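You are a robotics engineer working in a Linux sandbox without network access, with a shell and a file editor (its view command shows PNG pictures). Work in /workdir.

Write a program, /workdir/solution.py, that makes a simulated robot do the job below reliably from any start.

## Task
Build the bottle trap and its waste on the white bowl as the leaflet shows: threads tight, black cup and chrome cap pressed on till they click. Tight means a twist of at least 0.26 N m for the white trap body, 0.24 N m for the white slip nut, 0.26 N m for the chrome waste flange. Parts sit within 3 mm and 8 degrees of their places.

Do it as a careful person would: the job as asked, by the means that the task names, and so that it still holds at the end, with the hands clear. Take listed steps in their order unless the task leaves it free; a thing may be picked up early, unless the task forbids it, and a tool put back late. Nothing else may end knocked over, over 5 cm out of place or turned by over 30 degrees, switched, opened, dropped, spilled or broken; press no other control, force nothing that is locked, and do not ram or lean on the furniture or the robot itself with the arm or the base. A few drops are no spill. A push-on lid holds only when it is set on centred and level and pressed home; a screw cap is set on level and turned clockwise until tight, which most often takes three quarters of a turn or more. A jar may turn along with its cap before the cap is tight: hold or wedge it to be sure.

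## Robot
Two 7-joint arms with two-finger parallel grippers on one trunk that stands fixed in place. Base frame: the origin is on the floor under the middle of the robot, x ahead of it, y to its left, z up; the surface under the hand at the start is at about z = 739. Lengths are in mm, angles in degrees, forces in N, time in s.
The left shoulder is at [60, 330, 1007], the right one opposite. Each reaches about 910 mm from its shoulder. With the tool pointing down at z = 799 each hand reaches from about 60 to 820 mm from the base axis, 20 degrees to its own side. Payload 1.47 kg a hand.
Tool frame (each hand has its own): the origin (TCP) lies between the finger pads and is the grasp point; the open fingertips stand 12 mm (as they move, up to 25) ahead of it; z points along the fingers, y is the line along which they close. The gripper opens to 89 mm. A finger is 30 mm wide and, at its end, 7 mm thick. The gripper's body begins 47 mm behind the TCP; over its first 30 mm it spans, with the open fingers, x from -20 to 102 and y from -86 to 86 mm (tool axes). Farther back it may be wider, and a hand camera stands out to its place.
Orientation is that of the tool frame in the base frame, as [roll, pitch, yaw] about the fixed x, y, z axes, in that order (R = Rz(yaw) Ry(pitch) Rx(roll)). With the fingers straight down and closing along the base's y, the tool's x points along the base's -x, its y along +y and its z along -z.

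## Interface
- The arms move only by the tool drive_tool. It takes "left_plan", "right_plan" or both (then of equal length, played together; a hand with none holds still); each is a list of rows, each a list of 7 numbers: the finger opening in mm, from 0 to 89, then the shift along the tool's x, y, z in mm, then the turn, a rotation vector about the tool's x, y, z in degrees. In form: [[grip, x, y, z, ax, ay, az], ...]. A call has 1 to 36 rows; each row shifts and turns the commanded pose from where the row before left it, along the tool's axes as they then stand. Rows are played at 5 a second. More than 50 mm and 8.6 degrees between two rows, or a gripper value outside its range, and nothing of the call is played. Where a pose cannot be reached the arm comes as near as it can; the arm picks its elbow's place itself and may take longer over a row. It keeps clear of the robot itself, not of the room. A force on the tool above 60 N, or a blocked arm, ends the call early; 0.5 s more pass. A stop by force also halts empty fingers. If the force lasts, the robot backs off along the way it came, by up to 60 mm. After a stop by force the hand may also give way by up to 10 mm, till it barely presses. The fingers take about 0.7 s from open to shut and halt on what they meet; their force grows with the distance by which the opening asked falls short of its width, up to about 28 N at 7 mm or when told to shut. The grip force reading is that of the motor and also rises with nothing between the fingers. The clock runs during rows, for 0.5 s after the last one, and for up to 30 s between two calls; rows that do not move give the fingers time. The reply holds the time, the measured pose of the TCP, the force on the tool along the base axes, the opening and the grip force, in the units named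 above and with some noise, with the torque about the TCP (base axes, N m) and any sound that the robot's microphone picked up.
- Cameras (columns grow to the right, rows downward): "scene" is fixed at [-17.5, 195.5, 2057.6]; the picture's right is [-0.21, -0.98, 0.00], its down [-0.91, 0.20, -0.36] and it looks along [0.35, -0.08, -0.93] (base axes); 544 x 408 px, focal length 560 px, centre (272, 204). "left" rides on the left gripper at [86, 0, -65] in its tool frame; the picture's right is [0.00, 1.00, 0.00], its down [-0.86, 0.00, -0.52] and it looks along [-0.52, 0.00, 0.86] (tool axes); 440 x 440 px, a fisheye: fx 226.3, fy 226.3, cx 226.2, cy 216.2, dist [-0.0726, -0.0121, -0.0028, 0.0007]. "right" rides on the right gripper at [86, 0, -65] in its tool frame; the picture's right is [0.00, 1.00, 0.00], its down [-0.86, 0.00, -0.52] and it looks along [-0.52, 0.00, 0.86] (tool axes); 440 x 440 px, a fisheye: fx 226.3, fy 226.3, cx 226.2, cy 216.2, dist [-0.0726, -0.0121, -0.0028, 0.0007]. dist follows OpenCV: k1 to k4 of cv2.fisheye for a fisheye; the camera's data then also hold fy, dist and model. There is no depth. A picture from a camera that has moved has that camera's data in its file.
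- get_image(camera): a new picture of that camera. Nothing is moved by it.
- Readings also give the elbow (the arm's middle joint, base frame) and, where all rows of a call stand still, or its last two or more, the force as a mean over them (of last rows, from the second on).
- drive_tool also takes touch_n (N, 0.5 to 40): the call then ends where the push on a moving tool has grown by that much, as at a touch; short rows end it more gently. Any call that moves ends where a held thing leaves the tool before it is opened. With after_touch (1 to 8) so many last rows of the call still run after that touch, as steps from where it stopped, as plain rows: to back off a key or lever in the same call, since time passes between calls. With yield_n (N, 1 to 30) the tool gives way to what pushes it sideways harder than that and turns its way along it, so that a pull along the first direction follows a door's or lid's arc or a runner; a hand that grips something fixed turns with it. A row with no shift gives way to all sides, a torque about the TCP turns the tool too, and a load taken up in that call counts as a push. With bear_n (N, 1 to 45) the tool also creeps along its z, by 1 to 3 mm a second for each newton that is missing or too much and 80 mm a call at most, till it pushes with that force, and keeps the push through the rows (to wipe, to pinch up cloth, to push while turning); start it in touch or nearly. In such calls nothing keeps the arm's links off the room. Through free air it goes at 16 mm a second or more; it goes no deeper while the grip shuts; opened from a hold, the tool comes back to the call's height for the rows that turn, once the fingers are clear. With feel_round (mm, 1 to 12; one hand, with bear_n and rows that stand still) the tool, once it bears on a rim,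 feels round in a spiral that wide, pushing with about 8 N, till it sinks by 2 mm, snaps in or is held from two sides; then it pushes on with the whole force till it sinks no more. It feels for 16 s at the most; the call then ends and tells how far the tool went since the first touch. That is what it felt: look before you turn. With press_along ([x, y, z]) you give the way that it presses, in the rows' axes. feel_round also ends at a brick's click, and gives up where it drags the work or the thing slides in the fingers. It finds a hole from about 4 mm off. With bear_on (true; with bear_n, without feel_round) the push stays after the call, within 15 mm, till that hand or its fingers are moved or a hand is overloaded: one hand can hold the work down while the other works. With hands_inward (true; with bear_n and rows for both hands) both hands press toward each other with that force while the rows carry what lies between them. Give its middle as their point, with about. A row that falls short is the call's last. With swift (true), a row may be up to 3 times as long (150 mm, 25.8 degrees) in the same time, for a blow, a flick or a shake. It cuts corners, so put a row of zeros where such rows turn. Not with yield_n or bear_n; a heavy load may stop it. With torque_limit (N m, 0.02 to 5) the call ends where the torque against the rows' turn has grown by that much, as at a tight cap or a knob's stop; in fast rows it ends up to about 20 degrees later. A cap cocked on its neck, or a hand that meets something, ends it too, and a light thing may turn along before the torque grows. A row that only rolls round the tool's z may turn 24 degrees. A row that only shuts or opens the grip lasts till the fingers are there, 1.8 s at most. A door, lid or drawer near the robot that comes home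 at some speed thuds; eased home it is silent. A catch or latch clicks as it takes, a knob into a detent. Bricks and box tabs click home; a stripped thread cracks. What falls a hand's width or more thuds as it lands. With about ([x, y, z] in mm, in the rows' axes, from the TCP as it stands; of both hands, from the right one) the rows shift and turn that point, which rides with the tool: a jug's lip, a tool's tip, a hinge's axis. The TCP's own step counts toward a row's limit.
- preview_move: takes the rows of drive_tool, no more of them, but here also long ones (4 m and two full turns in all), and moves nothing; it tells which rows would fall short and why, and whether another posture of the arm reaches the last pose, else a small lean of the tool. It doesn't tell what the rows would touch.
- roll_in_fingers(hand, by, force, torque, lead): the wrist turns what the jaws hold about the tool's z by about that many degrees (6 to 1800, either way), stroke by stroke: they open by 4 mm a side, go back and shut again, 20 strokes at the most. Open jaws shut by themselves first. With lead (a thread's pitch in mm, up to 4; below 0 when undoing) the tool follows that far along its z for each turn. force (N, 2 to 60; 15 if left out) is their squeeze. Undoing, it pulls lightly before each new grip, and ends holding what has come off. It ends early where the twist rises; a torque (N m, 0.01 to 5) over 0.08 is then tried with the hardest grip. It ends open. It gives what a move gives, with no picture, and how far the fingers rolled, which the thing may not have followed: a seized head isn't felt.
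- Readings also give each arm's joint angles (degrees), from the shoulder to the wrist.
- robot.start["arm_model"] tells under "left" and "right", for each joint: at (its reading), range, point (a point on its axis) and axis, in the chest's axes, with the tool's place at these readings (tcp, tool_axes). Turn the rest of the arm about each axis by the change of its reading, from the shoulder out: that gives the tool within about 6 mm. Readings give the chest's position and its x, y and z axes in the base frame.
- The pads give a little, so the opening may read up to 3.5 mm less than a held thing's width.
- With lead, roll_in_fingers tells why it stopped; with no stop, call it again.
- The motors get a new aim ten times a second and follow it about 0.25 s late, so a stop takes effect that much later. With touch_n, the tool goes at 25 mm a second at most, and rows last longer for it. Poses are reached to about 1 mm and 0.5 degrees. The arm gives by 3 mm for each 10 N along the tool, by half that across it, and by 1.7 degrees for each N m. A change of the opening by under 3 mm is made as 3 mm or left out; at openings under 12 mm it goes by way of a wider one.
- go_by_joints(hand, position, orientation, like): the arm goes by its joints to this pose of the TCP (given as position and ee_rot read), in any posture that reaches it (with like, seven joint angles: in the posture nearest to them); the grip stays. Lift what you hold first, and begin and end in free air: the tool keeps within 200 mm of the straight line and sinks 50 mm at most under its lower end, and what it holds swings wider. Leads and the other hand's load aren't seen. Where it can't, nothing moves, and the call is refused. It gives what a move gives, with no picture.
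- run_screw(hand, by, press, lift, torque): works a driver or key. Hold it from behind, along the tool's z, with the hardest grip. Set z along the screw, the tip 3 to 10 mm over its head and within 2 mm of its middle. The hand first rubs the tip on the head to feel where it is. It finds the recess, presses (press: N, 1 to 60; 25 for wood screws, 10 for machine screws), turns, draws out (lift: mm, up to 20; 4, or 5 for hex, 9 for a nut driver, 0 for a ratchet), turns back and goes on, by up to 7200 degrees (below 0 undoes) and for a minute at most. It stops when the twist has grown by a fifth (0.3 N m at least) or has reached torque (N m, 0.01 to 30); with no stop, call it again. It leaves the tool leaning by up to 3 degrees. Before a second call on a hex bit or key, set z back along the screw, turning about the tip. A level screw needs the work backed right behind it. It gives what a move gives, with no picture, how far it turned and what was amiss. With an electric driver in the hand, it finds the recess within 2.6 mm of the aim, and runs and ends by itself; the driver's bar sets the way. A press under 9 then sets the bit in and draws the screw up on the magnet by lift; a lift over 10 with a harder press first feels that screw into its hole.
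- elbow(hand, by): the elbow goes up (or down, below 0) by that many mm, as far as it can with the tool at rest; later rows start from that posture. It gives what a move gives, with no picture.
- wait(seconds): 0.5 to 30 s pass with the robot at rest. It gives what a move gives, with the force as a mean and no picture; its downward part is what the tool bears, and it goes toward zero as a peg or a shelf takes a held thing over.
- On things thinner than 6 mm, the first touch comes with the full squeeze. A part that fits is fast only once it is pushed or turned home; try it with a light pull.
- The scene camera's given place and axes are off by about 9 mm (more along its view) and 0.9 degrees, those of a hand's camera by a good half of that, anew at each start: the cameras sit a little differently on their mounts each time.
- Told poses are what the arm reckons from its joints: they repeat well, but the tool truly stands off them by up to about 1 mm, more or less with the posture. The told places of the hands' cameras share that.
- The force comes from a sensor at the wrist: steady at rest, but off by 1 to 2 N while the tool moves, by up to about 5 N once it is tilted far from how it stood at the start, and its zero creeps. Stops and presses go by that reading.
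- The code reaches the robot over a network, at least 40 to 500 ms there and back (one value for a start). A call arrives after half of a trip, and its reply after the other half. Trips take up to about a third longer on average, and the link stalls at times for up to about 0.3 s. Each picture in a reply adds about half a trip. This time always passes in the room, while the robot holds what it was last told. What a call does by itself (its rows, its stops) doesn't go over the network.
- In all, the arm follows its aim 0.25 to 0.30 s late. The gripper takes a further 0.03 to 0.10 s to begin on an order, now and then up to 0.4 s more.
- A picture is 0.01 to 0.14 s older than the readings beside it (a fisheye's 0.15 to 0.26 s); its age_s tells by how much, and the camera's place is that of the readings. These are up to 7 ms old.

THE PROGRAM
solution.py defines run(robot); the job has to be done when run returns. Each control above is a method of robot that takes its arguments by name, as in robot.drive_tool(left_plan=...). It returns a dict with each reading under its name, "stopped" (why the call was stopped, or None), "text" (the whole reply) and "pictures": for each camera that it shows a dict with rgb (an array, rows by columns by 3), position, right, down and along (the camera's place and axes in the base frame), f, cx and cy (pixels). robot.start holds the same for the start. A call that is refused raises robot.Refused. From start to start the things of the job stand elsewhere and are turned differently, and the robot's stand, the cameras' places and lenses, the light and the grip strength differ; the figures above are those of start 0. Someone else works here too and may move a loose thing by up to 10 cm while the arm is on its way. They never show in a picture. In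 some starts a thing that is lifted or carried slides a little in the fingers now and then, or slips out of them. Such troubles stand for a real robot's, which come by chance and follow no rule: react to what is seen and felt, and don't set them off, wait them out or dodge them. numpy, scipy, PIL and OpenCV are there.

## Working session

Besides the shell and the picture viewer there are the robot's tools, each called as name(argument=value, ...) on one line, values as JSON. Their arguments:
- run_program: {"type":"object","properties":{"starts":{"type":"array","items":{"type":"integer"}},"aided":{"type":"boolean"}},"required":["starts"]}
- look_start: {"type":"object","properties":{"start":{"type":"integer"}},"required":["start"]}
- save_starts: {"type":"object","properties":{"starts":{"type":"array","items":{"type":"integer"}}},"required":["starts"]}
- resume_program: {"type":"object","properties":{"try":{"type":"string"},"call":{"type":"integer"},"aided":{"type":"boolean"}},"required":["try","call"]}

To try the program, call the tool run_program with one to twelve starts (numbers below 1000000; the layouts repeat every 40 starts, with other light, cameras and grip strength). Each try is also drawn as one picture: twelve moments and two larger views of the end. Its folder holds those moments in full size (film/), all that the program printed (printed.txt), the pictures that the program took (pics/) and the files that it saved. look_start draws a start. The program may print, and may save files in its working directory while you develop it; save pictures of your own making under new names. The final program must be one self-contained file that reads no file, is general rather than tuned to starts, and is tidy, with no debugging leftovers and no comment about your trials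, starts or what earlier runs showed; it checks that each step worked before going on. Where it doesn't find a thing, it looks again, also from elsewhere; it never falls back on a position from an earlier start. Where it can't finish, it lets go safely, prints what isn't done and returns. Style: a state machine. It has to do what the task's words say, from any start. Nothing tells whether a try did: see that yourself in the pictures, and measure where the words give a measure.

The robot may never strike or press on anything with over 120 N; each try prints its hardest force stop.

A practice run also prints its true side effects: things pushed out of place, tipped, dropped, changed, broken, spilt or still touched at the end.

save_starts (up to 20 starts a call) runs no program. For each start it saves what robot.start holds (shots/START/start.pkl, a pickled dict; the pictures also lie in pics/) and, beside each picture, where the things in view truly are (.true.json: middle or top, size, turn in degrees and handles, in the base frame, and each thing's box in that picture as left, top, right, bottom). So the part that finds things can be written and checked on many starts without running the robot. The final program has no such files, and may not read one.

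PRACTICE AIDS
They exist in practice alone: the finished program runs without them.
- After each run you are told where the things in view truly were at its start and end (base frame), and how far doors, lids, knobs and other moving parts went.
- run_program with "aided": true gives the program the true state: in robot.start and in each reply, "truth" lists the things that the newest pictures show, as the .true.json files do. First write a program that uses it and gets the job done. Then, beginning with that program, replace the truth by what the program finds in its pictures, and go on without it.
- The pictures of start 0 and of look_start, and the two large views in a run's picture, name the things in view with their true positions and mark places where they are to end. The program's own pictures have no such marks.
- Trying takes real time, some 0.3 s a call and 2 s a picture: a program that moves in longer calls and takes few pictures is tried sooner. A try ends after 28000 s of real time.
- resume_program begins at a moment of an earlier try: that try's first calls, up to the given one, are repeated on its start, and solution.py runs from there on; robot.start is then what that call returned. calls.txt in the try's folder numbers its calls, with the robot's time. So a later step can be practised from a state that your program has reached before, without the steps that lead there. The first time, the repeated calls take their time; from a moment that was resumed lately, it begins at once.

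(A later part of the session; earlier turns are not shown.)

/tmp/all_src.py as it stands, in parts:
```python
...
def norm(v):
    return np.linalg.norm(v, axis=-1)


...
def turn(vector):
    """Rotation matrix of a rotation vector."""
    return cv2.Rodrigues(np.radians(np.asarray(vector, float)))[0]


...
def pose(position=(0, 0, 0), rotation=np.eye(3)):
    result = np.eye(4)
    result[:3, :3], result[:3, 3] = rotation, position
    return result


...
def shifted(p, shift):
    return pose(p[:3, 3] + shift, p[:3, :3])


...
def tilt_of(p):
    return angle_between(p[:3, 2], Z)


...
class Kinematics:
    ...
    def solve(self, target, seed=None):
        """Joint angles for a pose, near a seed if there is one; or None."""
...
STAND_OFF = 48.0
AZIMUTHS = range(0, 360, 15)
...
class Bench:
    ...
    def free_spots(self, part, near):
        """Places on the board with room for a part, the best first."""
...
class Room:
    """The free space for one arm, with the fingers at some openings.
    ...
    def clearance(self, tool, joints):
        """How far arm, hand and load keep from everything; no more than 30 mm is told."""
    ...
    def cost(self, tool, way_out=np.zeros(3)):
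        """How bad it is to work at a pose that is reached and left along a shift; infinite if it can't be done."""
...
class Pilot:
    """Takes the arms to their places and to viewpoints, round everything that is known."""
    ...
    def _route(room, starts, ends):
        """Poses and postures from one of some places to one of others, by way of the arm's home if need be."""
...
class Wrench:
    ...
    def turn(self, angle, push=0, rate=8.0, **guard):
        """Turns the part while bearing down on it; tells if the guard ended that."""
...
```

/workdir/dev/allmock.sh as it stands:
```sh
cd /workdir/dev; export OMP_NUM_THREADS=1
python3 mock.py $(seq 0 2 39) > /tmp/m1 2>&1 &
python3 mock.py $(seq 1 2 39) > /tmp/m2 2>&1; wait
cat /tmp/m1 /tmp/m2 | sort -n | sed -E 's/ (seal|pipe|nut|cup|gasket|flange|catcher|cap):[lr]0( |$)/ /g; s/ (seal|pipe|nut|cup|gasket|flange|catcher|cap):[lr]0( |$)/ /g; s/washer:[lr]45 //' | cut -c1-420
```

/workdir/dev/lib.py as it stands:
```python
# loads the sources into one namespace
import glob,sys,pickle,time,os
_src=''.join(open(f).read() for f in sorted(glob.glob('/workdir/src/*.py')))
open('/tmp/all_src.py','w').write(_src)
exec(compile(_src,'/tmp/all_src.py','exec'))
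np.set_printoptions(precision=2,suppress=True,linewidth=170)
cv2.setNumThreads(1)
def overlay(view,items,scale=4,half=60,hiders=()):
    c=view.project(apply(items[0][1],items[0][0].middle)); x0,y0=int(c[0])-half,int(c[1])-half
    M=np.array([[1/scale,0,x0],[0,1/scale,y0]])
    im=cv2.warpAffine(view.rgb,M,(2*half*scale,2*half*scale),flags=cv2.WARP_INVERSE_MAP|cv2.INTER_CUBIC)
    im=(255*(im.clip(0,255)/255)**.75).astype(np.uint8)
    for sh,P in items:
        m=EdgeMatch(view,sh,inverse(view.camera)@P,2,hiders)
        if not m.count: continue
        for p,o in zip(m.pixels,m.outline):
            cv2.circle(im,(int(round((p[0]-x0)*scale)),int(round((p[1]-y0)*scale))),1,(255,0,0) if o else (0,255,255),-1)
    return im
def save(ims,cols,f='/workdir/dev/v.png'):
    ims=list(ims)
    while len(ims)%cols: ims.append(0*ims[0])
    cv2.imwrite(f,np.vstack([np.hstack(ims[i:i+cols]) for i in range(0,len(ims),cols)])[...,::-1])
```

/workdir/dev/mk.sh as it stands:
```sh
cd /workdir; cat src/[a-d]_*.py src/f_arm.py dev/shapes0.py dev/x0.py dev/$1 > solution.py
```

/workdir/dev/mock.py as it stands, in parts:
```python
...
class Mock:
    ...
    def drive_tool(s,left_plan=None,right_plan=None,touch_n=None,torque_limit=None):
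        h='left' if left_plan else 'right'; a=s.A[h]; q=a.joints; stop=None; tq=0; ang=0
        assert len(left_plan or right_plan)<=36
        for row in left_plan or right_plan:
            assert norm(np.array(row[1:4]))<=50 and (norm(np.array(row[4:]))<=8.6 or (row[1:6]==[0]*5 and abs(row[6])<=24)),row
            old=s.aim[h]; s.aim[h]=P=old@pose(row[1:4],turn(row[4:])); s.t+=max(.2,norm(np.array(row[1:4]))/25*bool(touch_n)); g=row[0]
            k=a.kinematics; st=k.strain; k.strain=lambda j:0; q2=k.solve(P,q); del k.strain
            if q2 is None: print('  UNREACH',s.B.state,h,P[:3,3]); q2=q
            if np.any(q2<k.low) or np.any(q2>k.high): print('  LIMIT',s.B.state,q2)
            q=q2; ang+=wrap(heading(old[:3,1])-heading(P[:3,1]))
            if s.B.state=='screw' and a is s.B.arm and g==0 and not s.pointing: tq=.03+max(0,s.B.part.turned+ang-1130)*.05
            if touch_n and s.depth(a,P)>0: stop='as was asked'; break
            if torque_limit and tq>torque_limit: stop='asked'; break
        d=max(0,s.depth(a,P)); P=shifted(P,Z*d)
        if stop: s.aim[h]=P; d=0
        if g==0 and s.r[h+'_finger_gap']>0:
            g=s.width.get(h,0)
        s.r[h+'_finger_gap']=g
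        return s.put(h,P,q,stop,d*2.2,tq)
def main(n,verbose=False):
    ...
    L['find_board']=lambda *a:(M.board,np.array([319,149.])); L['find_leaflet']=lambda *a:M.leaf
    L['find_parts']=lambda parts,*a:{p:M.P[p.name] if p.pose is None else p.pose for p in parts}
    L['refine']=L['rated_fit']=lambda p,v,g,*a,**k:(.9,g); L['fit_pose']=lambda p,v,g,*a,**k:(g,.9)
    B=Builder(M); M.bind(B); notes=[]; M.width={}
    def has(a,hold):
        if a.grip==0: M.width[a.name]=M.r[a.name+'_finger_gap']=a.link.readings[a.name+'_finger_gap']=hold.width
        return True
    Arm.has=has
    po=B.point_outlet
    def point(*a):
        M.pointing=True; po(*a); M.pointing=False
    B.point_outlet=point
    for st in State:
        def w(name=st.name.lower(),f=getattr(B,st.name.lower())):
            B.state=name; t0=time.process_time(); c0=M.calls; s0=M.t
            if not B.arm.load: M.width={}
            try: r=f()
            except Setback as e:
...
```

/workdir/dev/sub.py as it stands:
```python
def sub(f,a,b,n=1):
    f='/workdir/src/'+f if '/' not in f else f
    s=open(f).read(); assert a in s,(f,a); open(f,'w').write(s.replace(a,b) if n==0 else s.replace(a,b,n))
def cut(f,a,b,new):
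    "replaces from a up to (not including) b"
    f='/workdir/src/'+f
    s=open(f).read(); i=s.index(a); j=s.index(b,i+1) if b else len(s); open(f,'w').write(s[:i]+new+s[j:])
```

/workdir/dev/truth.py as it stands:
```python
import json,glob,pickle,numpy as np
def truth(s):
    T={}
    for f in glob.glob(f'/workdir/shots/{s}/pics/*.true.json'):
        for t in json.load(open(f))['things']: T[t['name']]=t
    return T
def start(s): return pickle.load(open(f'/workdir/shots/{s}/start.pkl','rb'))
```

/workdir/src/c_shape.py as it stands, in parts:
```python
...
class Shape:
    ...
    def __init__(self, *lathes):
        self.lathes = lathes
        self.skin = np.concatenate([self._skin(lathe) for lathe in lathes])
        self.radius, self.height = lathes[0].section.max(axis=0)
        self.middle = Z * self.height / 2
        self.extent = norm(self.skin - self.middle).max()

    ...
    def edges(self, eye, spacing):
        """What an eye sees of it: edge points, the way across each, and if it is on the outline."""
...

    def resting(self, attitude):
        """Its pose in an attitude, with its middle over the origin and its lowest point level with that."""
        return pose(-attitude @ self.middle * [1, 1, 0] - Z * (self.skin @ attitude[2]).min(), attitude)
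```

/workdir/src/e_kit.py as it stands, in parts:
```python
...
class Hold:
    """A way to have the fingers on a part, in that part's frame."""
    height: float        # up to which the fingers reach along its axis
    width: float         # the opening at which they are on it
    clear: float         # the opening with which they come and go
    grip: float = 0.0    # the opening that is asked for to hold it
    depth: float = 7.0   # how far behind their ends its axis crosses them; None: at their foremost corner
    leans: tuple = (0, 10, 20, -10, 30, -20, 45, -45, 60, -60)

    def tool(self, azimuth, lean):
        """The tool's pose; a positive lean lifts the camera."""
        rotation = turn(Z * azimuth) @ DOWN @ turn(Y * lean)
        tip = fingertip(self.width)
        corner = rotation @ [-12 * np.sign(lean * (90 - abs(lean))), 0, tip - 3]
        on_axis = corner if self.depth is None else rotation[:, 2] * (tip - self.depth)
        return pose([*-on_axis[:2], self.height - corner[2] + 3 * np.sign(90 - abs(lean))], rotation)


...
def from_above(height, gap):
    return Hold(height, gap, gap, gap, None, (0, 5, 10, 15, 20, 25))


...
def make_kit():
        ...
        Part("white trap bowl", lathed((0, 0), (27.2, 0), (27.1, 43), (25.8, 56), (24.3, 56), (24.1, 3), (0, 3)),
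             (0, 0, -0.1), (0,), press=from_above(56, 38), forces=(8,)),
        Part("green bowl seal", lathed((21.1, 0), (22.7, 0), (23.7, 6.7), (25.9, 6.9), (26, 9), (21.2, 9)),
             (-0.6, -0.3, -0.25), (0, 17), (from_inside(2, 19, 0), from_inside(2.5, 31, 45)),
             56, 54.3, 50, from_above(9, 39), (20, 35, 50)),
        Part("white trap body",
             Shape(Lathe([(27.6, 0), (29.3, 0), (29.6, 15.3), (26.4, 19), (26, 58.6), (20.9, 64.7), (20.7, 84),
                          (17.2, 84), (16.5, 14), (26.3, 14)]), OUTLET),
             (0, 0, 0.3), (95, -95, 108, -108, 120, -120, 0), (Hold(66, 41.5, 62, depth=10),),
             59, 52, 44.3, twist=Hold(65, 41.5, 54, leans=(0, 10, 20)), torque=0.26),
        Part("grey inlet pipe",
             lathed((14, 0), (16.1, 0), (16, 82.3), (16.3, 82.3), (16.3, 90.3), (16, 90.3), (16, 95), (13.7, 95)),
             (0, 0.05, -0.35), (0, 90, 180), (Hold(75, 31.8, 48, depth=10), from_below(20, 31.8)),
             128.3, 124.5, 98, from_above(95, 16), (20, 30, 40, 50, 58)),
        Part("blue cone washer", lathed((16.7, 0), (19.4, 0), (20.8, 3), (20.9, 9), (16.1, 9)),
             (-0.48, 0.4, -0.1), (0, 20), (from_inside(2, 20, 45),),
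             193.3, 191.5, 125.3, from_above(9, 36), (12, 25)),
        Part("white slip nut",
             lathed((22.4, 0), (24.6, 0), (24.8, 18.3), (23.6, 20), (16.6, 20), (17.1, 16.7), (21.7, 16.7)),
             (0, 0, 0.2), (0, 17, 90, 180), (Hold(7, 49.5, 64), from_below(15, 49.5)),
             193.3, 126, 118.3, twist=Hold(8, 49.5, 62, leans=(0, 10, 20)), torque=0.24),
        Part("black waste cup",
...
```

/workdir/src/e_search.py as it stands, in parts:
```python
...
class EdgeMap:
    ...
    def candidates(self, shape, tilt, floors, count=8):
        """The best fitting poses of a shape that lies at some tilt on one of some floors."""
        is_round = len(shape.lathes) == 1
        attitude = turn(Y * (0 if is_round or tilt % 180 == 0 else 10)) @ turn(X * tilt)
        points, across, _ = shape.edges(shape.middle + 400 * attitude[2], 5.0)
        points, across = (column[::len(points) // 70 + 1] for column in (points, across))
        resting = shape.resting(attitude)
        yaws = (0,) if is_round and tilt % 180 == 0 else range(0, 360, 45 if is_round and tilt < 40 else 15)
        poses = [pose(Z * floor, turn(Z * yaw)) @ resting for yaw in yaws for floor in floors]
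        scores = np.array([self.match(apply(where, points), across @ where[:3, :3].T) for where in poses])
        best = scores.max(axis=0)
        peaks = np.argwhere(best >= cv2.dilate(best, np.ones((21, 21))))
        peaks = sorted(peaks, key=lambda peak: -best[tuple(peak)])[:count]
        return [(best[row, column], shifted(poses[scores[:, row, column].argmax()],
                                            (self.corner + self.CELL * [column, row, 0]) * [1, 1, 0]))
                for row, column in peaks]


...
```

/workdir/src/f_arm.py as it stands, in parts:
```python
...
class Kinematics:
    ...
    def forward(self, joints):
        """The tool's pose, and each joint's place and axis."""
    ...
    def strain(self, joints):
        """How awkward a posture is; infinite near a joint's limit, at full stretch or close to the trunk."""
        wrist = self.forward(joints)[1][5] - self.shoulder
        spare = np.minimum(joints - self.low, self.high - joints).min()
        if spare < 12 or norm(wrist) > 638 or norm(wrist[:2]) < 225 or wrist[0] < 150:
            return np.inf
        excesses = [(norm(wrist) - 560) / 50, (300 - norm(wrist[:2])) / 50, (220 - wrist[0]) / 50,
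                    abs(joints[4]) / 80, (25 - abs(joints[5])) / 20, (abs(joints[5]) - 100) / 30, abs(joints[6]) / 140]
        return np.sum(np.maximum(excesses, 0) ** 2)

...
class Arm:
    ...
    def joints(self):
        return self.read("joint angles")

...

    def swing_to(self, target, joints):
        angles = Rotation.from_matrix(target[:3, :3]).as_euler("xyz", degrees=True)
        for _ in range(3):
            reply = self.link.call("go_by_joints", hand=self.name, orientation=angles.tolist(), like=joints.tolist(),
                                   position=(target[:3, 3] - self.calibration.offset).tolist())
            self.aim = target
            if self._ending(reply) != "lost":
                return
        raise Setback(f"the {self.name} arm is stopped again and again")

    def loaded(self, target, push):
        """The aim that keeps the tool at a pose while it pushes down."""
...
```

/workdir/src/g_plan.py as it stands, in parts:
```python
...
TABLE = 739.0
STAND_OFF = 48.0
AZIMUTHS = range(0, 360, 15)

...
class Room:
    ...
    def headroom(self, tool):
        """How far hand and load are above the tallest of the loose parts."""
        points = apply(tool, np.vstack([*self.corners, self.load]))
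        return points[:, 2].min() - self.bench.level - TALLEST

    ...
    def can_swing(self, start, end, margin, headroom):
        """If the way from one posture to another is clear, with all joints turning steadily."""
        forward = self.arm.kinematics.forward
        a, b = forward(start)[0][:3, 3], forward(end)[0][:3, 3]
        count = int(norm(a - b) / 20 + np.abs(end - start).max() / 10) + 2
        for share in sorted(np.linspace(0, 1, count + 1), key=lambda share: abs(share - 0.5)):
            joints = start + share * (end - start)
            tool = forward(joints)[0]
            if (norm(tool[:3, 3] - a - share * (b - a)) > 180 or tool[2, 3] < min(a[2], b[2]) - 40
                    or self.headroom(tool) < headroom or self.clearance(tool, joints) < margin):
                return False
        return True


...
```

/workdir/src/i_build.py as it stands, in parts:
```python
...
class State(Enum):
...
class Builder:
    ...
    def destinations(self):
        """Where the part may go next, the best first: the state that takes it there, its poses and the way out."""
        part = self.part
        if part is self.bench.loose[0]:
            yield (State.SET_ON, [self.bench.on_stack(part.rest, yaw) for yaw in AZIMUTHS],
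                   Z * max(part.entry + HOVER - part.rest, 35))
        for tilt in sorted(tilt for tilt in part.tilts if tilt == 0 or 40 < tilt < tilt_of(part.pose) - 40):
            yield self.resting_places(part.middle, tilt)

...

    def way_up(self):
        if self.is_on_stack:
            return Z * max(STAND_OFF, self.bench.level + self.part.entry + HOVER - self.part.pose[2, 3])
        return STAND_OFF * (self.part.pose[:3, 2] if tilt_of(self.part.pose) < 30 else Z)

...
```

```bash
cd /workdir/dev && export OMP_NUM_THREADS=1; python3 - <<'E'
from sub import *
sub('e_kit.py','leans: tuple = (0, 10, 20, -10, 30, -20, 45, -45, 60, -60)','leans: tuple = (0, 10, 20, -10, 30, -20, 45, -45, 60, -60, 75, 90)')
sub('e_kit.py','from_above(95, 16)','from_above(95, 21)')
sub('/workdir/dev/mock.py',"P=shifted(P,Z*d)\n","P=shifted(P,Z*d*(1 if stop else .945))\n")
sub('/workdir/dev/mock.py',"    po=B.point_outlet\n","""    def route(room,starts,ends):
        try: return Pilot._route(room,starts,ends)
        except Setback:
            if verbose:
                a=room.arm; print('ROUTE',B.state,'from',a.tool[:3,3],a.joints,'clear',room.clearance(a.tool,a.joints),'foot',M.foot)
                for n,l in (('start',starts),('end',ends)):
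                    for d,P,q in l[:8]: print('   ',n,d,P[:3,3],q)
            raise
    B.pilot._route=route
    po=B.point_outlet
""")
E
for n in 8 17 7 16 36 38 34 9; do python3 mock.py -v $n 2>&1 | grep -m1 -A14 ROUTE | grep -E "ROUTE|^    (start|end)" | cut -c1-200; done
```

```text
ROUTE set_on from [470.97 447.34 837.38] [-22.78   2.42   0.   139.76  33.78  37.79  90.8 ] clear 30.0 foot [496. 106. 753.]
    start 80 [470.97 447.34 917.38] [-24.42  -7.02   0.   135.7   26.56  50.07  99.13]
    start 140 [470.97 447.34 977.38] [-25.33 -11.52   0.   130.12  23.53  59.53 103.51]
    start 200 [ 470.97  447.34 1037.38] [-26.07 -13.85   0.   122.65  21.7   68.84 107.  ]
    start 260 [ 470.97  447.34 1097.38] [-26.72 -14.17   0.   113.37  20.69  78.02 110.  ]
    start 320 [ 470.97  447.34 1157.38] [-27.33 -12.54   0.   102.12  20.28  87.24 112.82]
    start 115 [402.99 427.89 908.09] [-26.17 -19.93   0.   149.42  26.78  49.95  97.08]
    start 130 [510.8  505.77 908.09] [-29.08   5.11   0.   123.1   26.14  52.11  95.2 ]
    start 190 [534.69 540.83 950.52] [-31.87   9.     0.   110.86  23.63  60.66  96.9 ]
    end 40 [489.47 117.31 953.9 ] [ -3.51  21.86   0.   143.97 -67.73 -69.12  13.57]
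    end 100 [ 489.47  117.31 1013.9 ] [ -4.51  11.43   0.   142.06 -73.62 -65.35  26.32]
    end 160 [ 489.47  117.31 1073.9 ] [ -5.22   3.28   0.   137.13 -80.5  -62.78  40.6 ]
    end 220 [ 489.47  117.31 1133.9 ] [ -5.55  -2.21   0.   129.48 -87.66 -61.66  55.41]
    end 280 [ 489.47  117.31 1193.9 ] [ -5.49  -5.03   0.   119.4  -94.59 -61.86  70.06]
    end 75 [451.45 136.12 956.33] [ -7.53  17.53   0.   152.01 -70.52 -71.25  10.2 ]
ROUTE set_on from [481.15 213.15 827.83] [ 46.37  38.61   0.    96.61  77.65  -0.97 -76.71] clear 23.528813749796385 foot [500. -45. 751.]
    end 20 [ 498.23  -51.62 1009.13] [ 22.3   -7.13   0.   129.69  56.99  42.14 -91.69]
    end 80 [ 498.23  -51.62 1069.13] [ 21.12 -10.73   0.   124.62  50.09  48.15 -82.72]
    end 140 [ 498.23  -51.62 1129.13] [ 20.   -12.42   0.   117.52  45.11  54.86 -75.33]
    end 200 [ 498.23  -51.62 1189.13] [ 18.97 -12.24   0.   108.46  41.62  62.03 -69.04]
    end 260 [ 498.23  -51.62 1249.13] [ 18.   -10.19   0.    97.26  39.26  69.62 -63.36]
    end 320 [ 498.23  -51.62 1309.13] [ 17.02  -6.     0.    83.26  37.83  77.91 -57.79]
    end 35 [ 486.29  -59.21 1003.27] [ 22.03  -9.3    0.   132.74  57.8   41.86 -92.97]
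    end 95 [ 450.48  -81.95 1045.7 ] [ 19.54 -20.48   0.   136.88  52.    47.68 -86.56]
ROUTE grasp from [ 360.  -439.9 1087. ] [-20.12 -30.68   0.   125.57  -0.    85.09  -0.13] clear 30.0 foot [468.   1. 748.]
    start 0 [ 360.  -439.9 1087. ] [-20.12 -30.68   0.   125.57  -0.    85.09  -0.13]
    start 60 [ 360.  -439.9 1147. ] [-20.12 -28.16   0.   113.74  -0.    94.41  -0.13]
    start 120 [ 360.  -439.9 1207. ] [-20.13 -23.83   0.    99.92  -0.   103.89  -0.13]
    start 180 [ 360.  -439.9 1267. ] [-20.13 -17.28   0.    83.02  -0.   114.25  -0.13]
    start 240 [ 360.  -439.9 1327. ] [-20.13  -6.6    0.    59.19  -0.   127.39  -0.13]
    start 35 [ 346.72 -435.03 1101.14] [-20.12 -32.98   0.   124.8   -0.    88.17  -0.13]
    start 50 [ 361.64 -453.95 1101.14] [-22.34 -28.98   0.   122.02  -0.    86.94  -2.35]
    start 110 [ 366.57 -496.09 1143.57] [-28.45 -22.95   0.   110.33  -0.    92.61  -8.45]
    end 60 [363.57 260.06 884.83] [ 69.26  27.55   0.   115.88  38.94 -10.38 -31.92]
ROUTE screw from [479.17  70.8  876.43] [ 59.17  34.72   0.    90.85 -45.39  74.3  -55.01] clear 28.510959771951814 foot [545.   5. 748.]
    start 70 [464.6   95.05 904.72] [ 61.97  35.37   0.    85.12 -43.45  79.57 -56.92]
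    start 130 [442.76 131.42 947.15] [ 65.94  38.13   0.    73.9  -41.36  88.22 -60.01]
    start 190 [420.92 167.79 989.57] [ 69.7   44.25   0.    57.32 -40.51  98.48 -64.14]
    start 85 [459.17  90.8  904.72] [ 62.2   34.11   0.    87.09 -43.45  79.2  -56.28]
    start 145 [429.17 120.8  947.15] [ 66.6   34.64   0.    79.34 -41.17  87.16 -58.27]
    start 205 [399.17 150.8  989.57] [ 70.81  37.43   0.    68.16 -39.81  96.11 -60.7 ]
    start 265 [ 369.17  180.8  1032.  ] [ 74.91  44.23   0.    50.47 -39.88 107.06 -64.64]
    end 0 [ 360.  -440.1 1087.1] [-20.14 -30.68   0.   125.57  -0.    85.1   -0.14]
    end 60 [ 360.  -440.1 1147.1] [-20.14 -28.16   0.   113.74  -0.    94.42  -0.14]
    end 120 [ 360.  -440.1 1207.1] [-20.14 -23.83   0.    99.92  -0.   103.9   -0.14]
    end 180 [ 360.  -440.1 1267.1] [-20.14 -17.28   0.    83.01  -0.   114.26  -0.14]
    end 240 [ 360.  -440.1 1327.1] [-20.14  -6.59   0.    59.17  -0.   127.41  -0.14]
    end 35 [ 346.72 -435.23 1101.24] [-20.14 -32.98   0.   124.8   -0.    88.17  -0.14]
    end 50 [ 356.35 -453.76 1101.24] [-22.66 -29.94   0.   122.72  -0.    87.22  -2.65]
ROUTE screw from [564.94  -4.5  902.03] [ 57.44  61.56   0.    90.5   74.41 -81.89 -26.81] clear 10.504479795075317 foot [578.  -1. 749.]
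    start 20 [564.94  -4.5  922.03] [ 57.5   58.56   0.    91.95  74.68 -81.5  -28.33]
    start 80 [564.94  -4.5  982.03] [ 57.71  50.22   0.    94.58  75.76 -80.16 -33.95]
    start 140 [ 564.94   -4.5  1042.03] [ 57.95  43.07   0.    94.5   77.28 -78.61 -41.15]
    start 200 [ 564.94   -4.5  1102.03] [ 58.2   37.33   0.    91.66  79.27 -77.05 -49.77]
    start 260 [ 564.94   -4.5  1162.03] [ 58.44  33.34   0.    85.84  81.77 -75.62 -59.78]
    start 320 [ 564.94   -4.5  1222.03] [ 58.63  31.55   0.    76.35  84.85 -74.47 -71.38]
    start 70 [582.6   17.6  930.32] [ 54.39  56.07   0.    95.58  71.72 -80.39 -26.79]
    start 130 [609.08  50.74 972.74] [ 49.71  48.55   0.   101.02  67.87 -77.52 -27.97]
    end 0 [ 360.17  439.97 1087.1 ] [-20.17 -30.69   0.   125.57   0.    85.12  -0.14]
    end 60 [ 360.17  439.97 1147.1 ] [-20.17 -28.16   0.   113.72   0.    94.43  -0.14]
    end 120 [ 360.17  439.97 1207.1 ] [-20.17 -23.82   0.    99.9    0.   103.92  -0.14]
    end 180 [ 360.17  439.97 1267.1 ] [-20.17 -17.27   0.    82.99   0.   114.27  -0.14]
    end 240 [ 360.17  439.97 1327.1 ] [-20.17  -6.58   0.    59.14   0.   127.42  -0.14]
    end 35 [ 346.89  435.1  1101.24] [-20.18 -32.98   0.   124.79   0.    88.19  -0.14]
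ROUTE screw from [ 359.97 -439.94 1086.94] [-20.15 -30.69   0.   125.57  -0.    85.12  -0.14] clear 30.0 foot [493.  50. 743.]
    start 0 [ 359.97 -439.94 1086.94] [-20.15 -30.69   0.   125.57  -0.    85.12  -0.14]
    start 60 [ 359.97 -439.94 1146.94] [-20.15 -28.14   0.   113.71  -0.    94.44  -0.14]
    start 120 [ 359.97 -439.94 1206.94] [-20.15 -23.8    0.    99.89  -0.   103.92  -0.14]
    start 180 [ 359.97 -439.94 1266.94] [-20.15 -17.25   0.    82.98  -0.   114.28  -0.14]
    start 240 [ 359.97 -439.94 1326.94] [-20.14  -6.56   0.    59.13  -0.   127.43  -0.14]
    start 35 [ 346.69 -435.07 1101.08] [-20.15 -32.96   0.   124.77  -0.    88.19  -0.14]
    start 50 [ 359.5  -454.07 1101.08] [-22.52 -29.33   0.   122.26  -0.    87.07  -2.51]
    start 110 [ 358.1  -496.47 1143.51] [-29.2  -24.27   0.   111.37  -0.    92.91  -9.19]
    end 40 [427.18 115.82 911.36] [ 66.25  35.5    0.    83.52 -41.58  83.18 -55.16]
    end 55 [409.2   93.98 899.65] [ 66.74  30.95   0.    92.46 -41.8   80.18 -51.9 ]
    end 115 [382.23  61.24 942.07] [ 68.17  20.4    0.   101.24 -40.99  82.31 -52.17]
    end 175 [355.26  28.49 984.5 ] [ 69.96  10.43   0.   107.9  -39.99  85.83 -53.14]
    end 70 [417.11 142.25 899.65] [ 68.22  40.75   0.    76.77 -40.68  85.45 -54.85]
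    end 130 [402.01 181.89 942.07] [ 71.41  47.21   0.    59.4  -39.53  95.71 -59.6 ]
ROUTE screw from [ 359.87  440.11 1086.9 ] [-20.12 -30.7    0.   125.6   -0.    85.1   -0.12] clear 30.0 foot [575. -78. 759.]
    start 0 [ 359.87  440.11 1086.9 ] [-20.12 -30.7    0.   125.6   -0.    85.1   -0.12]
    start 60 [ 359.87  440.11 1146.9 ] [-20.12 -28.18   0.   113.76  -0.    94.42  -0.12]
    start 120 [ 359.87  440.11 1206.9 ] [-20.12 -23.85   0.    99.95   0.   103.9   -0.12]
    start 180 [ 359.87  440.11 1266.9 ] [-20.11 -17.3    0.    83.05   0.   114.25  -0.12]
    start 240 [ 359.87  440.11 1326.9 ] [-20.11  -6.62   0.    59.22   0.   127.39  -0.12]
    start 35 [ 346.59  435.24 1101.04] [-20.12 -33.     0.   124.83  -0.    88.17  -0.12]
    start 50 [ 356.46  453.83 1101.04] [-22.62 -29.92   0.   122.71  -0.    87.2   -2.63]
    start 110 [ 346.23  495.01 1143.47] [-29.92 -26.36   0.   113.    -0.    93.36  -9.93]
    end 0 [ 523.51 -107.73  966.63] [ 65.16  39.85   0.    85.81 -77.27  87.13 -54.13]
    end 35 [513.23 -98.02 980.77] [ 65.71  36.12   0.    89.56 -76.95  87.56 -54.  ]
    end 95 [ 482.38  -68.89 1023.2 ] [ 67.58  25.47   0.    99.23 -75.86  89.28 -54.6 ]
    end 50 [ 509.61 -105.13  980.77] [ 66.38  37.07   0.    88.05 -76.55  88.22 -54.42]
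    end 110 [ 467.9   -97.36 1023.2 ] [ 70.3   29.4    0.    93.36 -74.36  91.97 -55.89]
    end 65 [ 506.57 -117.51  970.79] [ 67.18  39.91   0.    85.03 -76.09  88.9  -54.44]
ROUTE set_on from [457.44 158.18 836.49] [ 71.34  55.19   0.    74.72 114.11 -52.11 -59.39] clear 18.49160678760154 foot [451. -87. 756.]
    start 80 [457.44 158.18 916.49] [ 70.62  48.54   0.    70.62 120.76 -56.57 -71.48]
    start 140 [457.44 158.18 976.49] [ 69.93  45.9    0.    63.52 125.6  -61.39 -81.4 ]
    start 200 [ 457.44  158.18 1036.49] [ 69.06  46.56   0.    50.74 130.17 -68.18 -92.54]
    end 40 [460.23 -89.47 962.99] [ 18.11  30.49   0.    80.45  23.87 107.49  32.31]
    end 100 [ 460.23  -89.47 1022.99] [ 17.66  29.46   0.    72.54  25.06 115.82  35.87]
    end 160 [ 460.23  -89.47 1082.99] [ 17.07  31.     0.    60.73  27.36 125.29  40.52]
    end 75 [ 423.87 -111.33  965.42] [ 17.34  21.73   0.    93.08  22.95 104.22  30.04]
    end 135 [ 387.5  -133.18 1007.85] [ 16.06  12.05   0.    99.53  22.5  107.66  30.21]
    end 195 [ 351.14 -155.04 1050.27] [ 14.5    3.13   0.   103.84  22.12 112.49  30.62]
    end 255 [ 314.77 -176.89 1092.7 ] [ 12.58  -4.94   0.   106.12  21.86 118.55  31.1 ]
    end 315 [ 278.41 -198.75 1135.12] [ 10.22 -11.96   0.   106.4   21.75 125.68  31.5 ]
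ROUTE set_down from [457.44 158.18 836.49] [ 71.34  55.19   0.    74.72 114.11 -52.11 -59.39] clear 18.49160678760154 foot [451. -87. 756.]
```

```bash
cd /workdir/dev && export OMP_NUM_THREADS=1; python3 - <<'E'
from sub import *
sub('g_plan.py','''            if (norm(tool[:3, 3] - a - share * (b - a)) > 180 or tool[2, 3] < min(a[2], b[2]) - 40
                    or self.headroom(tool) < headroom or self.clearance(tool, joints) < margin):
''','''            if (tool[0, 3] > max(a[0] + 40, b[0] + 40, FARTHEST) or self.headroom(tool) < headroom
                    or self.clearance(tool, joints) < margin):
''')
sub('g_plan.py','STAND_OFF = 48.0\n','FARTHEST = 680.0\nSTAND_OFF = 48.0\n')
sub('g_plan.py','np.abs(end - start).max() / 10) + 2','np.abs(end - start).max() / 7) + 2')
sub('f_arm.py','''    def swing_to(self, target, joints):
''','''    def swing_to(self, target, joints):
        """Goes to a pose and posture with all joints turning steadily; a wide arc is taken in halves."""
        halfway = (self.joints + joints) / 2
        middle = self.kinematics.forward(halfway)[0]
        bulge = middle[:3, 3] - (self.tool[:3, 3] + target[:3, 3]) / 2
        if norm(bulge) > 130 or bulge[2] < -35:
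            self._swing(middle, halfway)
        self._swing(target, joints)

    def _swing(self, target, joints):
''')
sub('f_arm.py','if spare < 12 or norm','if min(spare, abs(joints[5])) < 12 or norm')
sub('f_arm.py','''(220 - wrist[0]) / 50,
                    abs(joints[4]) / 80, (25 - abs(joints[5])) / 20, (abs(joints[5]) - 100) / 30, abs(joints[6]) / 140]''','''(220 - wrist[0]) / 50,
                    (joints[0] - 45) / 25, abs(joints[4]) / 80, (30 - abs(joints[5])) / 15, 0.7 * (joints[5] < 0),
                    (joints[5] - 100) / 30, abs(joints[6]) / 140]''')
sub('f_arm.py',"infinite near a joint's limit, at full stretch or close to the trunk","infinite near a joint's limit, a straight elbow or wrist, or the trunk")
E
timeout 580 bash allmock.sh | grep -v UNREACH; grep -c UNREACH /tmp/m1 /tmp/m2
```

```text
  LIMIT press [  30.48    9.47    0.    126.49  198.41    1.01 -198.1 ]
  LIMIT set_on [  26.36    4.75    0.    127.18  219.84   -4.06 -222.37]
  LIMIT set_on [  28.24    6.53    0.    126.38  209.73   -2.46 -210.98]
  LIMIT set_on [  29.69    8.19    0.    126.29  202.33   -0.58 -202.58]
  LIMIT set_on [  30.48    9.47    0.    126.49  198.41    1.01 -198.1 ]
  LIMIT set_on [  30.64    9.82    0.    126.57  197.74    1.44 -197.31]
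  LIMIT set_on [  31.07   10.84    0.    126.81  195.67    2.73 -194.93]
  LIMIT set_on [  31.29   11.49    0.    126.95  194.7     3.54 -193.79]
  LIMIT set_on [  31.5    12.19    0.    127.11  193.78    4.41 -192.7 ]
  LIMIT set_on [  31.52   12.23    0.    127.13  193.65    4.47 -192.57]
  LIMIT set_on [  31.7    12.93    0.    127.27  192.89    5.31 -191.67]
  LIMIT set_on [  31.77   13.28    0.    127.34  192.52    5.74 -191.23]
  LIMIT set_on [  31.85   13.65    0.    127.41  192.15    6.18 -190.8 ]
  LIMIT set_on [  31.86   13.67    0.    127.42  192.1     6.21 -190.74]
  LIMIT set_on [  31.86   13.67    0.    127.42  192.1     6.21 -190.74]
  LIMIT set_on [  31.88   13.91    0.    127.5   192.02    6.31 -190.64]
  LIMIT set_on [  31.88   14.19    0.    127.49  192.      6.3  -190.61]
  LIMIT set_on [  31.89   13.93    0.    127.49  191.99    6.34 -190.61]
  LIMIT set_on [  31.89   14.21    0.    127.49  191.97    6.32 -190.58]
  LIMIT set_on [  31.91   14.47    0.    127.56  191.88    6.44 -190.46]
  arm.swing_to(there, joints)
  arm.swing_to(there, joints)
  reply = getattr(self.robot, control)(**arguments)
  reply = getattr(self.robot, control)(**arguments)
/tmp/all_src.py:1195: UserWarning: Gimbal lock detected. Setting third angle to zero since it is not possible to uniquely determine all angles.
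/tmp/all_src.py:1195: UserWarning: Gimbal lock detected. Setting third angle to zero since it is not possible to uniquely determine all angles.
/tmp/all_src.py:773: UserWarning: Gimbal lock detected. Setting third angle to zero since it is not possible to uniquely determine all angles.
/tmp/all_src.py:773: UserWarning: Gimbal lock detected. Setting third angle to zero since it is not possible to uniquely determine all angles.
0 OK cpu 26 t 940 calls 631 pics 95 body:l75 nut:l10 catcher:l0 
1 FAIL cpu 5 t 195 calls 146 pics 31 !locate(body): there is no way to take the white trap body
2 OK cpu 37 t 996 calls 661 pics 99 body:l75 pipe:l10 nut:l10 cup:r-120* cup:r90 flange:r10 catcher:l20 cap:l20
3 FAIL cpu 5 t 185 calls 145 pics 31 !locate(body): there is no way to take the white trap body
4 OK cpu 23 t 923 calls 625 pics 95 body:l75 flange:r0 
5 OK cpu 22 t 922 calls 632 pics 95 body:l75 flange:l0 
6 OK cpu 36 t 1006 calls 665 pics 97 body:l90 pipe:r20 !grasp(washer): the left arm doesn't reach there nut:r20 cup:r20 gasket:l45 flange:l20 catcher:l20 cap:l20
7 OK cpu 26 t 973 calls 641 pics 95 body:l90 cup:l-10 cap:l10
8 OK cpu 24 t 967 calls 657 pics 99 pipe:l0* body:l75 flange:l0 
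9 OK cpu 29 t 954 calls 648 pics 99 pipe:r0* body:r-45 flange:r-20 catcher:l10 
10 OK cpu 21 t 932 calls 633 pics 95 body:l75 flange:l0 
11 FAIL cpu 5 t 186 calls 146 pics 31 !locate(body): there is no way to take the white trap body
12 OK cpu 31 t 984 calls 658 pics 99 pipe:r0* body:l75 gasket:l45 
13 FAIL cpu 8 t 170 calls 126 pics 30 !grasp(seal): there is no clear way for the left arm !set_on(seal): there is no clear way for the left arm !set_down(seal): there is no clear way for the left arm
14 OK cpu 34 t 956 calls 636 pics 95 body:l75 pipe:r10 nut:l10 cup:l10 flange:r10 catcher:r10 cap:r10
15 FAIL cpu 4 t 188 calls 144 pics 31 !locate(body): there is no way to take the white trap body
16 OK cpu 28 t 939 calls 626 pics 95 body:l75 flange:r0 catcher:l10 
17 OK cpu 30 t 987 calls 657 pics 99 seal:r45 pipe:r0* body:l75 cup:r-10 catcher:l10 
18 OK cpu 24 t 969 calls 649 pics 99 pipe:l0* body:l75 flange:r0 
19 FAIL cpu 6 t 220 calls 168 pics 35 pipe:l0* !locate(body): there is no way to take the white trap body
20 OK cpu 29 t 970 calls 659 pics 99 pipe:r0* body:l75 cup:l-10 catcher:l10 
21 OK cpu 26 t 948 calls 638 pics 95 body:l75 nut:l-10 cup:l-20 cap:l0
22 OK cpu 31 t 947 calls 633 pics 95 body:l75 nut:l-10 cup:r-20 cap:r0
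23 OK cpu 23 t 963 calls 652 pics 99 pipe:r0* body:l-60 flange:r0 
24 FAIL cpu 7 t 213 calls 166 pics 35 pipe:r0* !locate(body): there is no way to take the white trap body
25 OK cpu 26 t 969 calls 656 pics 99 pipe:r0* body:l60 flange:r0 
26 OK cpu 28 t 947 calls 630 pics 95 body:l75 pipe:r10 cup:r10 flange:r10 catcher:r10 cap:r10
27 OK cpu 25 t 949 calls 636 pics 95 body:l90 flange:r0 catcher:l10 
28 FAIL cpu 35 t 857 calls 575 pics 93 body:r-60 pipe:l20 nut:r10 cup:l20 gasket:r45 flange:r20 !screw(flange): the right arm doesn't reach there
29 OK cpu 27 t 948 calls 635 pics 95 body:l-60 pipe:l-20 nut:l-10 catcher:l0 
30 OK cpu 27 t 939 calls 631 pics 95 body:r-60 cup:l10 cap:r0
31 FAIL cpu 24 t 569 calls 396 pics 76 seal:l45 pipe:r10* body:l75 pipe:r20 nut:r10 !screw(nut): the right arm doesn't reach there
32 OK cpu 29 t 966 calls 641 pics 95 body:l60 nut:r30 gasket:r45 catcher:l10 
33 OK cpu 28 t 961 calls 653 pics 99 body:l90 !set_on(body): there is no clear way for the left arm body:l0 pipe:r-10 flange:l10 catcher:r-20 
34 OK cpu 29 t 959 calls 648 pics 99 pipe:r0* body:l75 flange:r0 catcher:r10 
35 FAIL cpu 35 t 1113 calls 728 pics 114 body:l-45 !screw(body): the white trap body doesn't get tight pipe:l20 nut:l30 cup:r-45 gasket:l45 flange:l20 !screw(flange): the left arm doesn't reach there
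36 FAIL cpu 8 t 224 calls 171 pics 36 body:l90 !screw(body): there is no clear way for the left arm !inspect(body): there is no clear way for the left arm
37 OK cpu 29 t 1006 calls 678 pics 103 pipe:r0* body:l90 !set_on(body): there is no clear way for the left arm body:l0 flange:r0 
38 OK cpu 25 t 930 calls 629 pics 95 body:l75 flange:r0 
39 FAIL cpu 7 t 225 calls 169 pics 35 pipe:l0* !locate(body): there is no way to take the white trap body
/tmp/m1:0
/tmp/m2:14
```

```bash
cd /workdir/dev && export OMP_NUM_THREADS=1; python3 - <<'E'
from sub import *
sub('e_kit.py','75, 90)','75, 86)')
from mock import *
for n in (1,3,11,15,19,24,39):
    B,M=main(n); p=B.body; hold=p.holds[0]; print(p.pose[:3,3],'axis',p.pose[:3,2],'outlet',p.pose[:3,0],'foot',M.foot)
    for a in B.pilot.arms:
        room=Room(B.bench,a,(62,41.5),[p])
        for lean in (45,-45,60,-60,75,-75,86,-86):
            ts=[t for t in (p.pose@hold.tool(az,lean) for az in AZIMUTHS) if t[2,2]<-.3 and abs(t[2,1])<.14]
            for t in ts[:1]:
                k=a.kinematics; q=k.solve(t)
                if q is None:
                    k.strain=lambda j:np.abs(j[4]); q2=k.solve(t); del k.strain
                    if q2 is not None and a.name=='left': print('  ',a.name,lean,'bad',q2.round(),(k.forward(q2)[1][5]-k.shoulder).round())
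                else: print('  ',a.name,lean,q.round(),'clear %.0f'%room.clearance(t,q),room.cost(t,Z*48))
E
```

```text
1 FAIL cpu 5 t 195 calls 146 pics 31 seal:r0 !locate(body): there is no way to take the white trap body
[531.83 400.54 776.9 ] axis [-0.99 -0.1  -0.09] outlet [-0.09  0.98 -0.17] foot [536.  88. 746.]
   left 45 bad [ -7.  33.   0. 169.   3. -72. 175.] [ 146.   19. -128.]
   left -45 bad [ -7.  33.   0. 169.   3. -72.  -5.] [ 146.   19. -128.]
   left 60 bad [ -4.  12.   0. 169.   9. -36. 172.] [183.  13. -68.]
   left -60 bad [ -4.  12.   0. 169.   9. -36.  -8.] [183.  13. -68.]
   left 75 bad [ -19.    4.    0.  155.  -64.    0. -130.] [253.  86.  -5.]
   left -75 bad [-19.   4.   0. 155. -64.   0.  50.] [253.  86.  -5.]
   left 86 bad [  -9.    4.    0.  152.  -17.   16. -168.] [279.  45.   9.]
   left -86 [ -9.   4.   0. 152. -17.  16.  12.] clear 30 1.2758702279322993
3 FAIL cpu 5 t 185 calls 145 pics 31 seal:l0 !locate(body): there is no way to take the white trap body
[679.78 377.18 784.51] axis [ 0.6   0.76 -0.25] outlet [-0.8   0.58 -0.17] foot [670.  65. 752.]
11 FAIL cpu 5 t 186 calls 146 pics 31 seal:r0 !locate(body): there is no way to take the white trap body
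[668.51 164.31 777.9 ] axis [ 0.98 -0.19 -0.09] outlet [ 0.17  0.97 -0.17] foot [630. -53. 747.]
15 FAIL cpu 4 t 188 calls 144 pics 31 seal:l0 !locate(body): there is no way to take the white trap body
[399.55 266.24 771.04] axis [-0.62 -0.78 -0.09] outlet [-0.77  0.62 -0.17] foot [543.  74. 740.]
   left 45 [ 53.  12.   0. 148. -58.  59. -28.] clear -11 inf
   left -45 [ 53.  12.   0. 148. -58.  59. 152.] clear 0 inf
   left 60 [ 43.   4.   0. 153. -52.  46. -42.] clear 0 inf
   left -60 [ 43.   4.   0. 153. -52.  46. 138.] clear 0 inf
   left 75 [ 34.  -1.   0. 156. -37.  35. -62.] clear 0 inf
   left -75 [ 33.  -1.   0. 156. -37.  35. 118.] clear 0 inf
   left 86 [ 28.  -3.   0. 157. -19.  31. -83.] clear 0 inf
   left -86 [ 28.  -3.   0. 157. -19.  31.  97.] clear 0 inf
   right -60 [ 64.  32.   0. 127.  10. -15.   3.] clear 0 inf
   right -86 [ 61.  34.   0. 106.   7.  31.   3.] clear 0 inf
19 FAIL cpu 7 t 220 calls 168 pics 35 seal:l0 pipe:l0* !locate(body): there is no way to take the white trap body
[601.82 224.87 785.04] axis [-0.96  0.27 -0.09] outlet [-0.25 -0.95 -0.17] foot [535.  31. 754.]
   left 45 [   8.   11.    0.  145.  -21.  -27. -162.] clear -20 inf
   left -45 [  8.  11.   0. 145. -21. -27.  18.] clear 0 inf
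   left 60 bad [  14.   13.    0.  136.  -49.   -7. -130.] [347. -88.  16.]
   left -60 bad [ 14.  13.   0. 136. -49.  -7.  50.] [347. -88.  16.]
   left 75 bad [ 13.  12.   0. 143.  44.   8. 135.] [319. -76.   1.]
   left -75 bad [ 13.  12.   0. 143.  44.   8. -45.] [319. -76.   1.]
   left 86 [  9.  13.   0. 136.  15.  23. 160.] clear 0 inf
   left -86 [  9.  13.   0. 136.  15.  23. -20.] clear 0 inf
   right 45 [ 65.  70.   0.  47. -55.  69. -77.] clear -20 inf
   right -45 [ 65.  70.   0.  47. -55.  69. 103.] clear 0 inf
24 FAIL cpu 7 t 213 calls 166 pics 35 seal:r0 pipe:r0* !locate(body): there is no way to take the white trap body
[738.25 292.34 789.63] axis [ 0.42 -0.88 -0.24] outlet [ 0.87  0.46 -0.17] foot [658. -22. 758.]
39 FAIL cpu 8 t 225 calls 169 pics 35 seal:r0 pipe:l0* !locate(body): there is no way to take the white trap body
[467.69 378.66 781.9 ] axis [ 0.48 -0.87 -0.09] outlet [ 0.85  0.49 -0.17] foot [540.  58. 751.]
   left 45 [ 21.  40.   0.  99. -33.  83. -22.] clear -20 inf
   left -45 [ 21.  40.   0.  99. -33.  83. 158.] clear 0 inf
   left 60 [ 16.  29.   0. 112. -30.  66. -25.] clear 0 inf
   left -60 [ 16.  29.   0. 112. -30.  66. 155.] clear 0 inf
   left 75 [ 11.  19.   0. 124. -25.  49. -31.] clear 0 inf
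   left -75 [ 11.  19.   0. 124. -25.  49. 149.] clear 6 5.4554245475787955
   left 86 [  6.  14.   0. 132. -17.  36. -40.] clear 0 inf
   left -86 [  6.  14.   0. 132. -17.  36. 140.] clear 23 1.5365345764739418
   right 45 [43. 71.  0. 48. 59. 58. 71.] clear -20 inf
   right -45 [  43.   71.    0.   48.   59.   58. -109.] clear 0 inf
   right 60 [47. 70.  0. 46. 40. 55. 86.] clear 0 inf
   right -60 [ 47.  70.   0.  46.  40.  55. -94.] clear 0 inf
```

```bash
cd /workdir/dev && export OMP_NUM_THREADS=1; python3 - <<'E'
from sub import *
cut('c_shape.py','    def resting(self, attitude):',None,'''    def resting(self, tilt):
        """Its pose as it lies at a tilt with its middle over the origin; a side branch sinks till it rests, too."""
        attitude = turn(Y * (0 if self.is_round or tilt % 180 == 0 else 10)) @ turn(X * tilt)
        return pose(-attitude @ self.middle * [1, 1, 0] - Z * (self.skin @ attitude[2]).min(), attitude)


''')
sub('c_shape.py','        self.lathes = lathes\n','        self.lathes, self.is_round = lathes, len(lathes) == 1\n')
sub('e_search.py','''        is_round = len(shape.lathes) == 1
        attitude = turn(Y * (0 if is_round or tilt % 180 == 0 else 10)) @ turn(X * tilt)
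        points, across, _ = shape.edges(shape.middle + 400 * attitude[2], 5.0)
''','''        resting = shape.resting(tilt)
        points, across, _ = shape.edges(shape.middle + 400 * resting[2, :3], 5.0)
''')
sub('e_search.py','''        resting = shape.resting(attitude)
        yaws = (0,) if is_round and tilt % 180 == 0 else range(0, 360, 45 if is_round and tilt < 40 else 15)
''','''        yaws = range(0, 360, 15 if not shape.is_round or 40 < tilt < 180 else 45 if tilt % 180 else 360)
''')
sub('e_kit.py','75, 86)','75, 86, -75, -86)')
sub('e_kit.py','''(95, -95, 108, -108, 120, -120, 0), (Hold(66, 41.5, 62, depth=10),),''','''(95, -95, 108, -108, 120, -120, 0),
             (Hold(66, 41.5, 62, depth=10), Hold(98, 41.5, 62, depth=10, leans=(100, -100, 115, -115))),''')
cut('i_build.py','        for tilt in sorted(tilt for tilt in part.tilts if tilt == 0','    def way_up','''        yield self.resting_places(part.middle, 0)
        if tilt_of(part.pose) > 40:
            yield self.resting_places(part.middle, next(tilt for tilt in (*part.tilts, 90) if tilt > 40))

    def resting_places(self, near, tilt):
        attitudes = [self.part.shape.resting(angle) for angle in {tilt, -tilt}]
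        places = [pose(spot, turn(Z * yaw)) @ attitude for spot in self.bench.free_spots(self.part, near)
                  for yaw in AZIMUTHS[::2] for attitude in attitudes]
        return State.SET_DOWN, places, Z * STAND_OFF

''')
E
grep -n "hold.tool(0" ../src/i_build.py; for n in 13 36 31 33; do python3 mock.py -v $n 2>&1 | grep -m1 -A24 -E "ROUTE|Traceback" | grep -vE "cpu|\^\^" | cut -c1-200 | head -22; done
```

```text
203:                    cost += penalty + self.pilot.best(room, places @ hold.tool(0, lean), way_out)[0]
255:        tool = self.pilot.choose(f"put down the {self.part.name}", room, places @ load.hold.tool(0, load.lean), way_out)
271:        place = self.carry() @ inverse(load.hold.tool(0, load.lean))
Traceback (most recent call last):
  File "/tmp/all_src.py", line 1589, in grasp
    self.pilot.approach(arm, part.pose @ inverse(load.in_tool), way_up, hold.clear)
  File "/tmp/all_src.py", line 1218, in approach
    self.go(arm, shifted(tool, way_out), opening, alone)
  File "/tmp/all_src.py", line 1189, in go
    (way_up, _), *stops = self._route(both, leaving.exits(arm.aim, arm.joints), arriving.exits(target, goal))
  File "/workdir/dev/mock.py", line 75, in route
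    try: return Pilot._route(room,starts,ends)
  File "/tmp/all_src.py", line 1214, in _route
    raise Setback(f"there is no clear way for the {room.arm.name} arm")
lib.Setback: there is no clear way for the left arm
Traceback (most recent call last):
  File "/tmp/all_src.py", line 1631, in carry
    self.pilot.approach(arm, tool, way_out if lift is None else Z * lift)
  File "/tmp/all_src.py", line 1218, in approach
    self.go(arm, shifted(tool, way_out), opening, alone)
  File "/tmp/all_src.py", line 1189, in go
    (way_up, _), *stops = self._route(both, leaving.exits(arm.aim, arm.joints), arriving.exits(target, goal))
Traceback (most recent call last):
  File "/workdir/dev/mock.py", line 91, in w
    try: r=f()
  File "/tmp/all_src.py", line 1748, in screw
    self.pilot.approach(wrench.arm, wrench.place(), wrench.way_out, wrench.hold.clear)
  File "/tmp/all_src.py", line 1218, in approach
    self.go(arm, shifted(tool, way_out), opening, alone)
  File "/tmp/all_src.py", line 1185, in go
    raise Setback(f"the {arm.name} arm doesn't reach there")
lib.Setback: the right arm doesn't reach there
Traceback (most recent call last):
  File "/workdir/dev/mock.py", line 91, in w
    try: r=f()
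  File "/tmp/all_src.py", line 1748, in screw
    self.pilot.approach(wrench.arm, wrench.place(), wrench.way_out, wrench.hold.clear)
  File "/tmp/all_src.py", line 1218, in approach
    self.go(arm, shifted(tool, way_out), opening, alone)
  File "/tmp/all_src.py", line 1185, in go
    raise Setback(f"the {arm.name} arm doesn't reach there")
```

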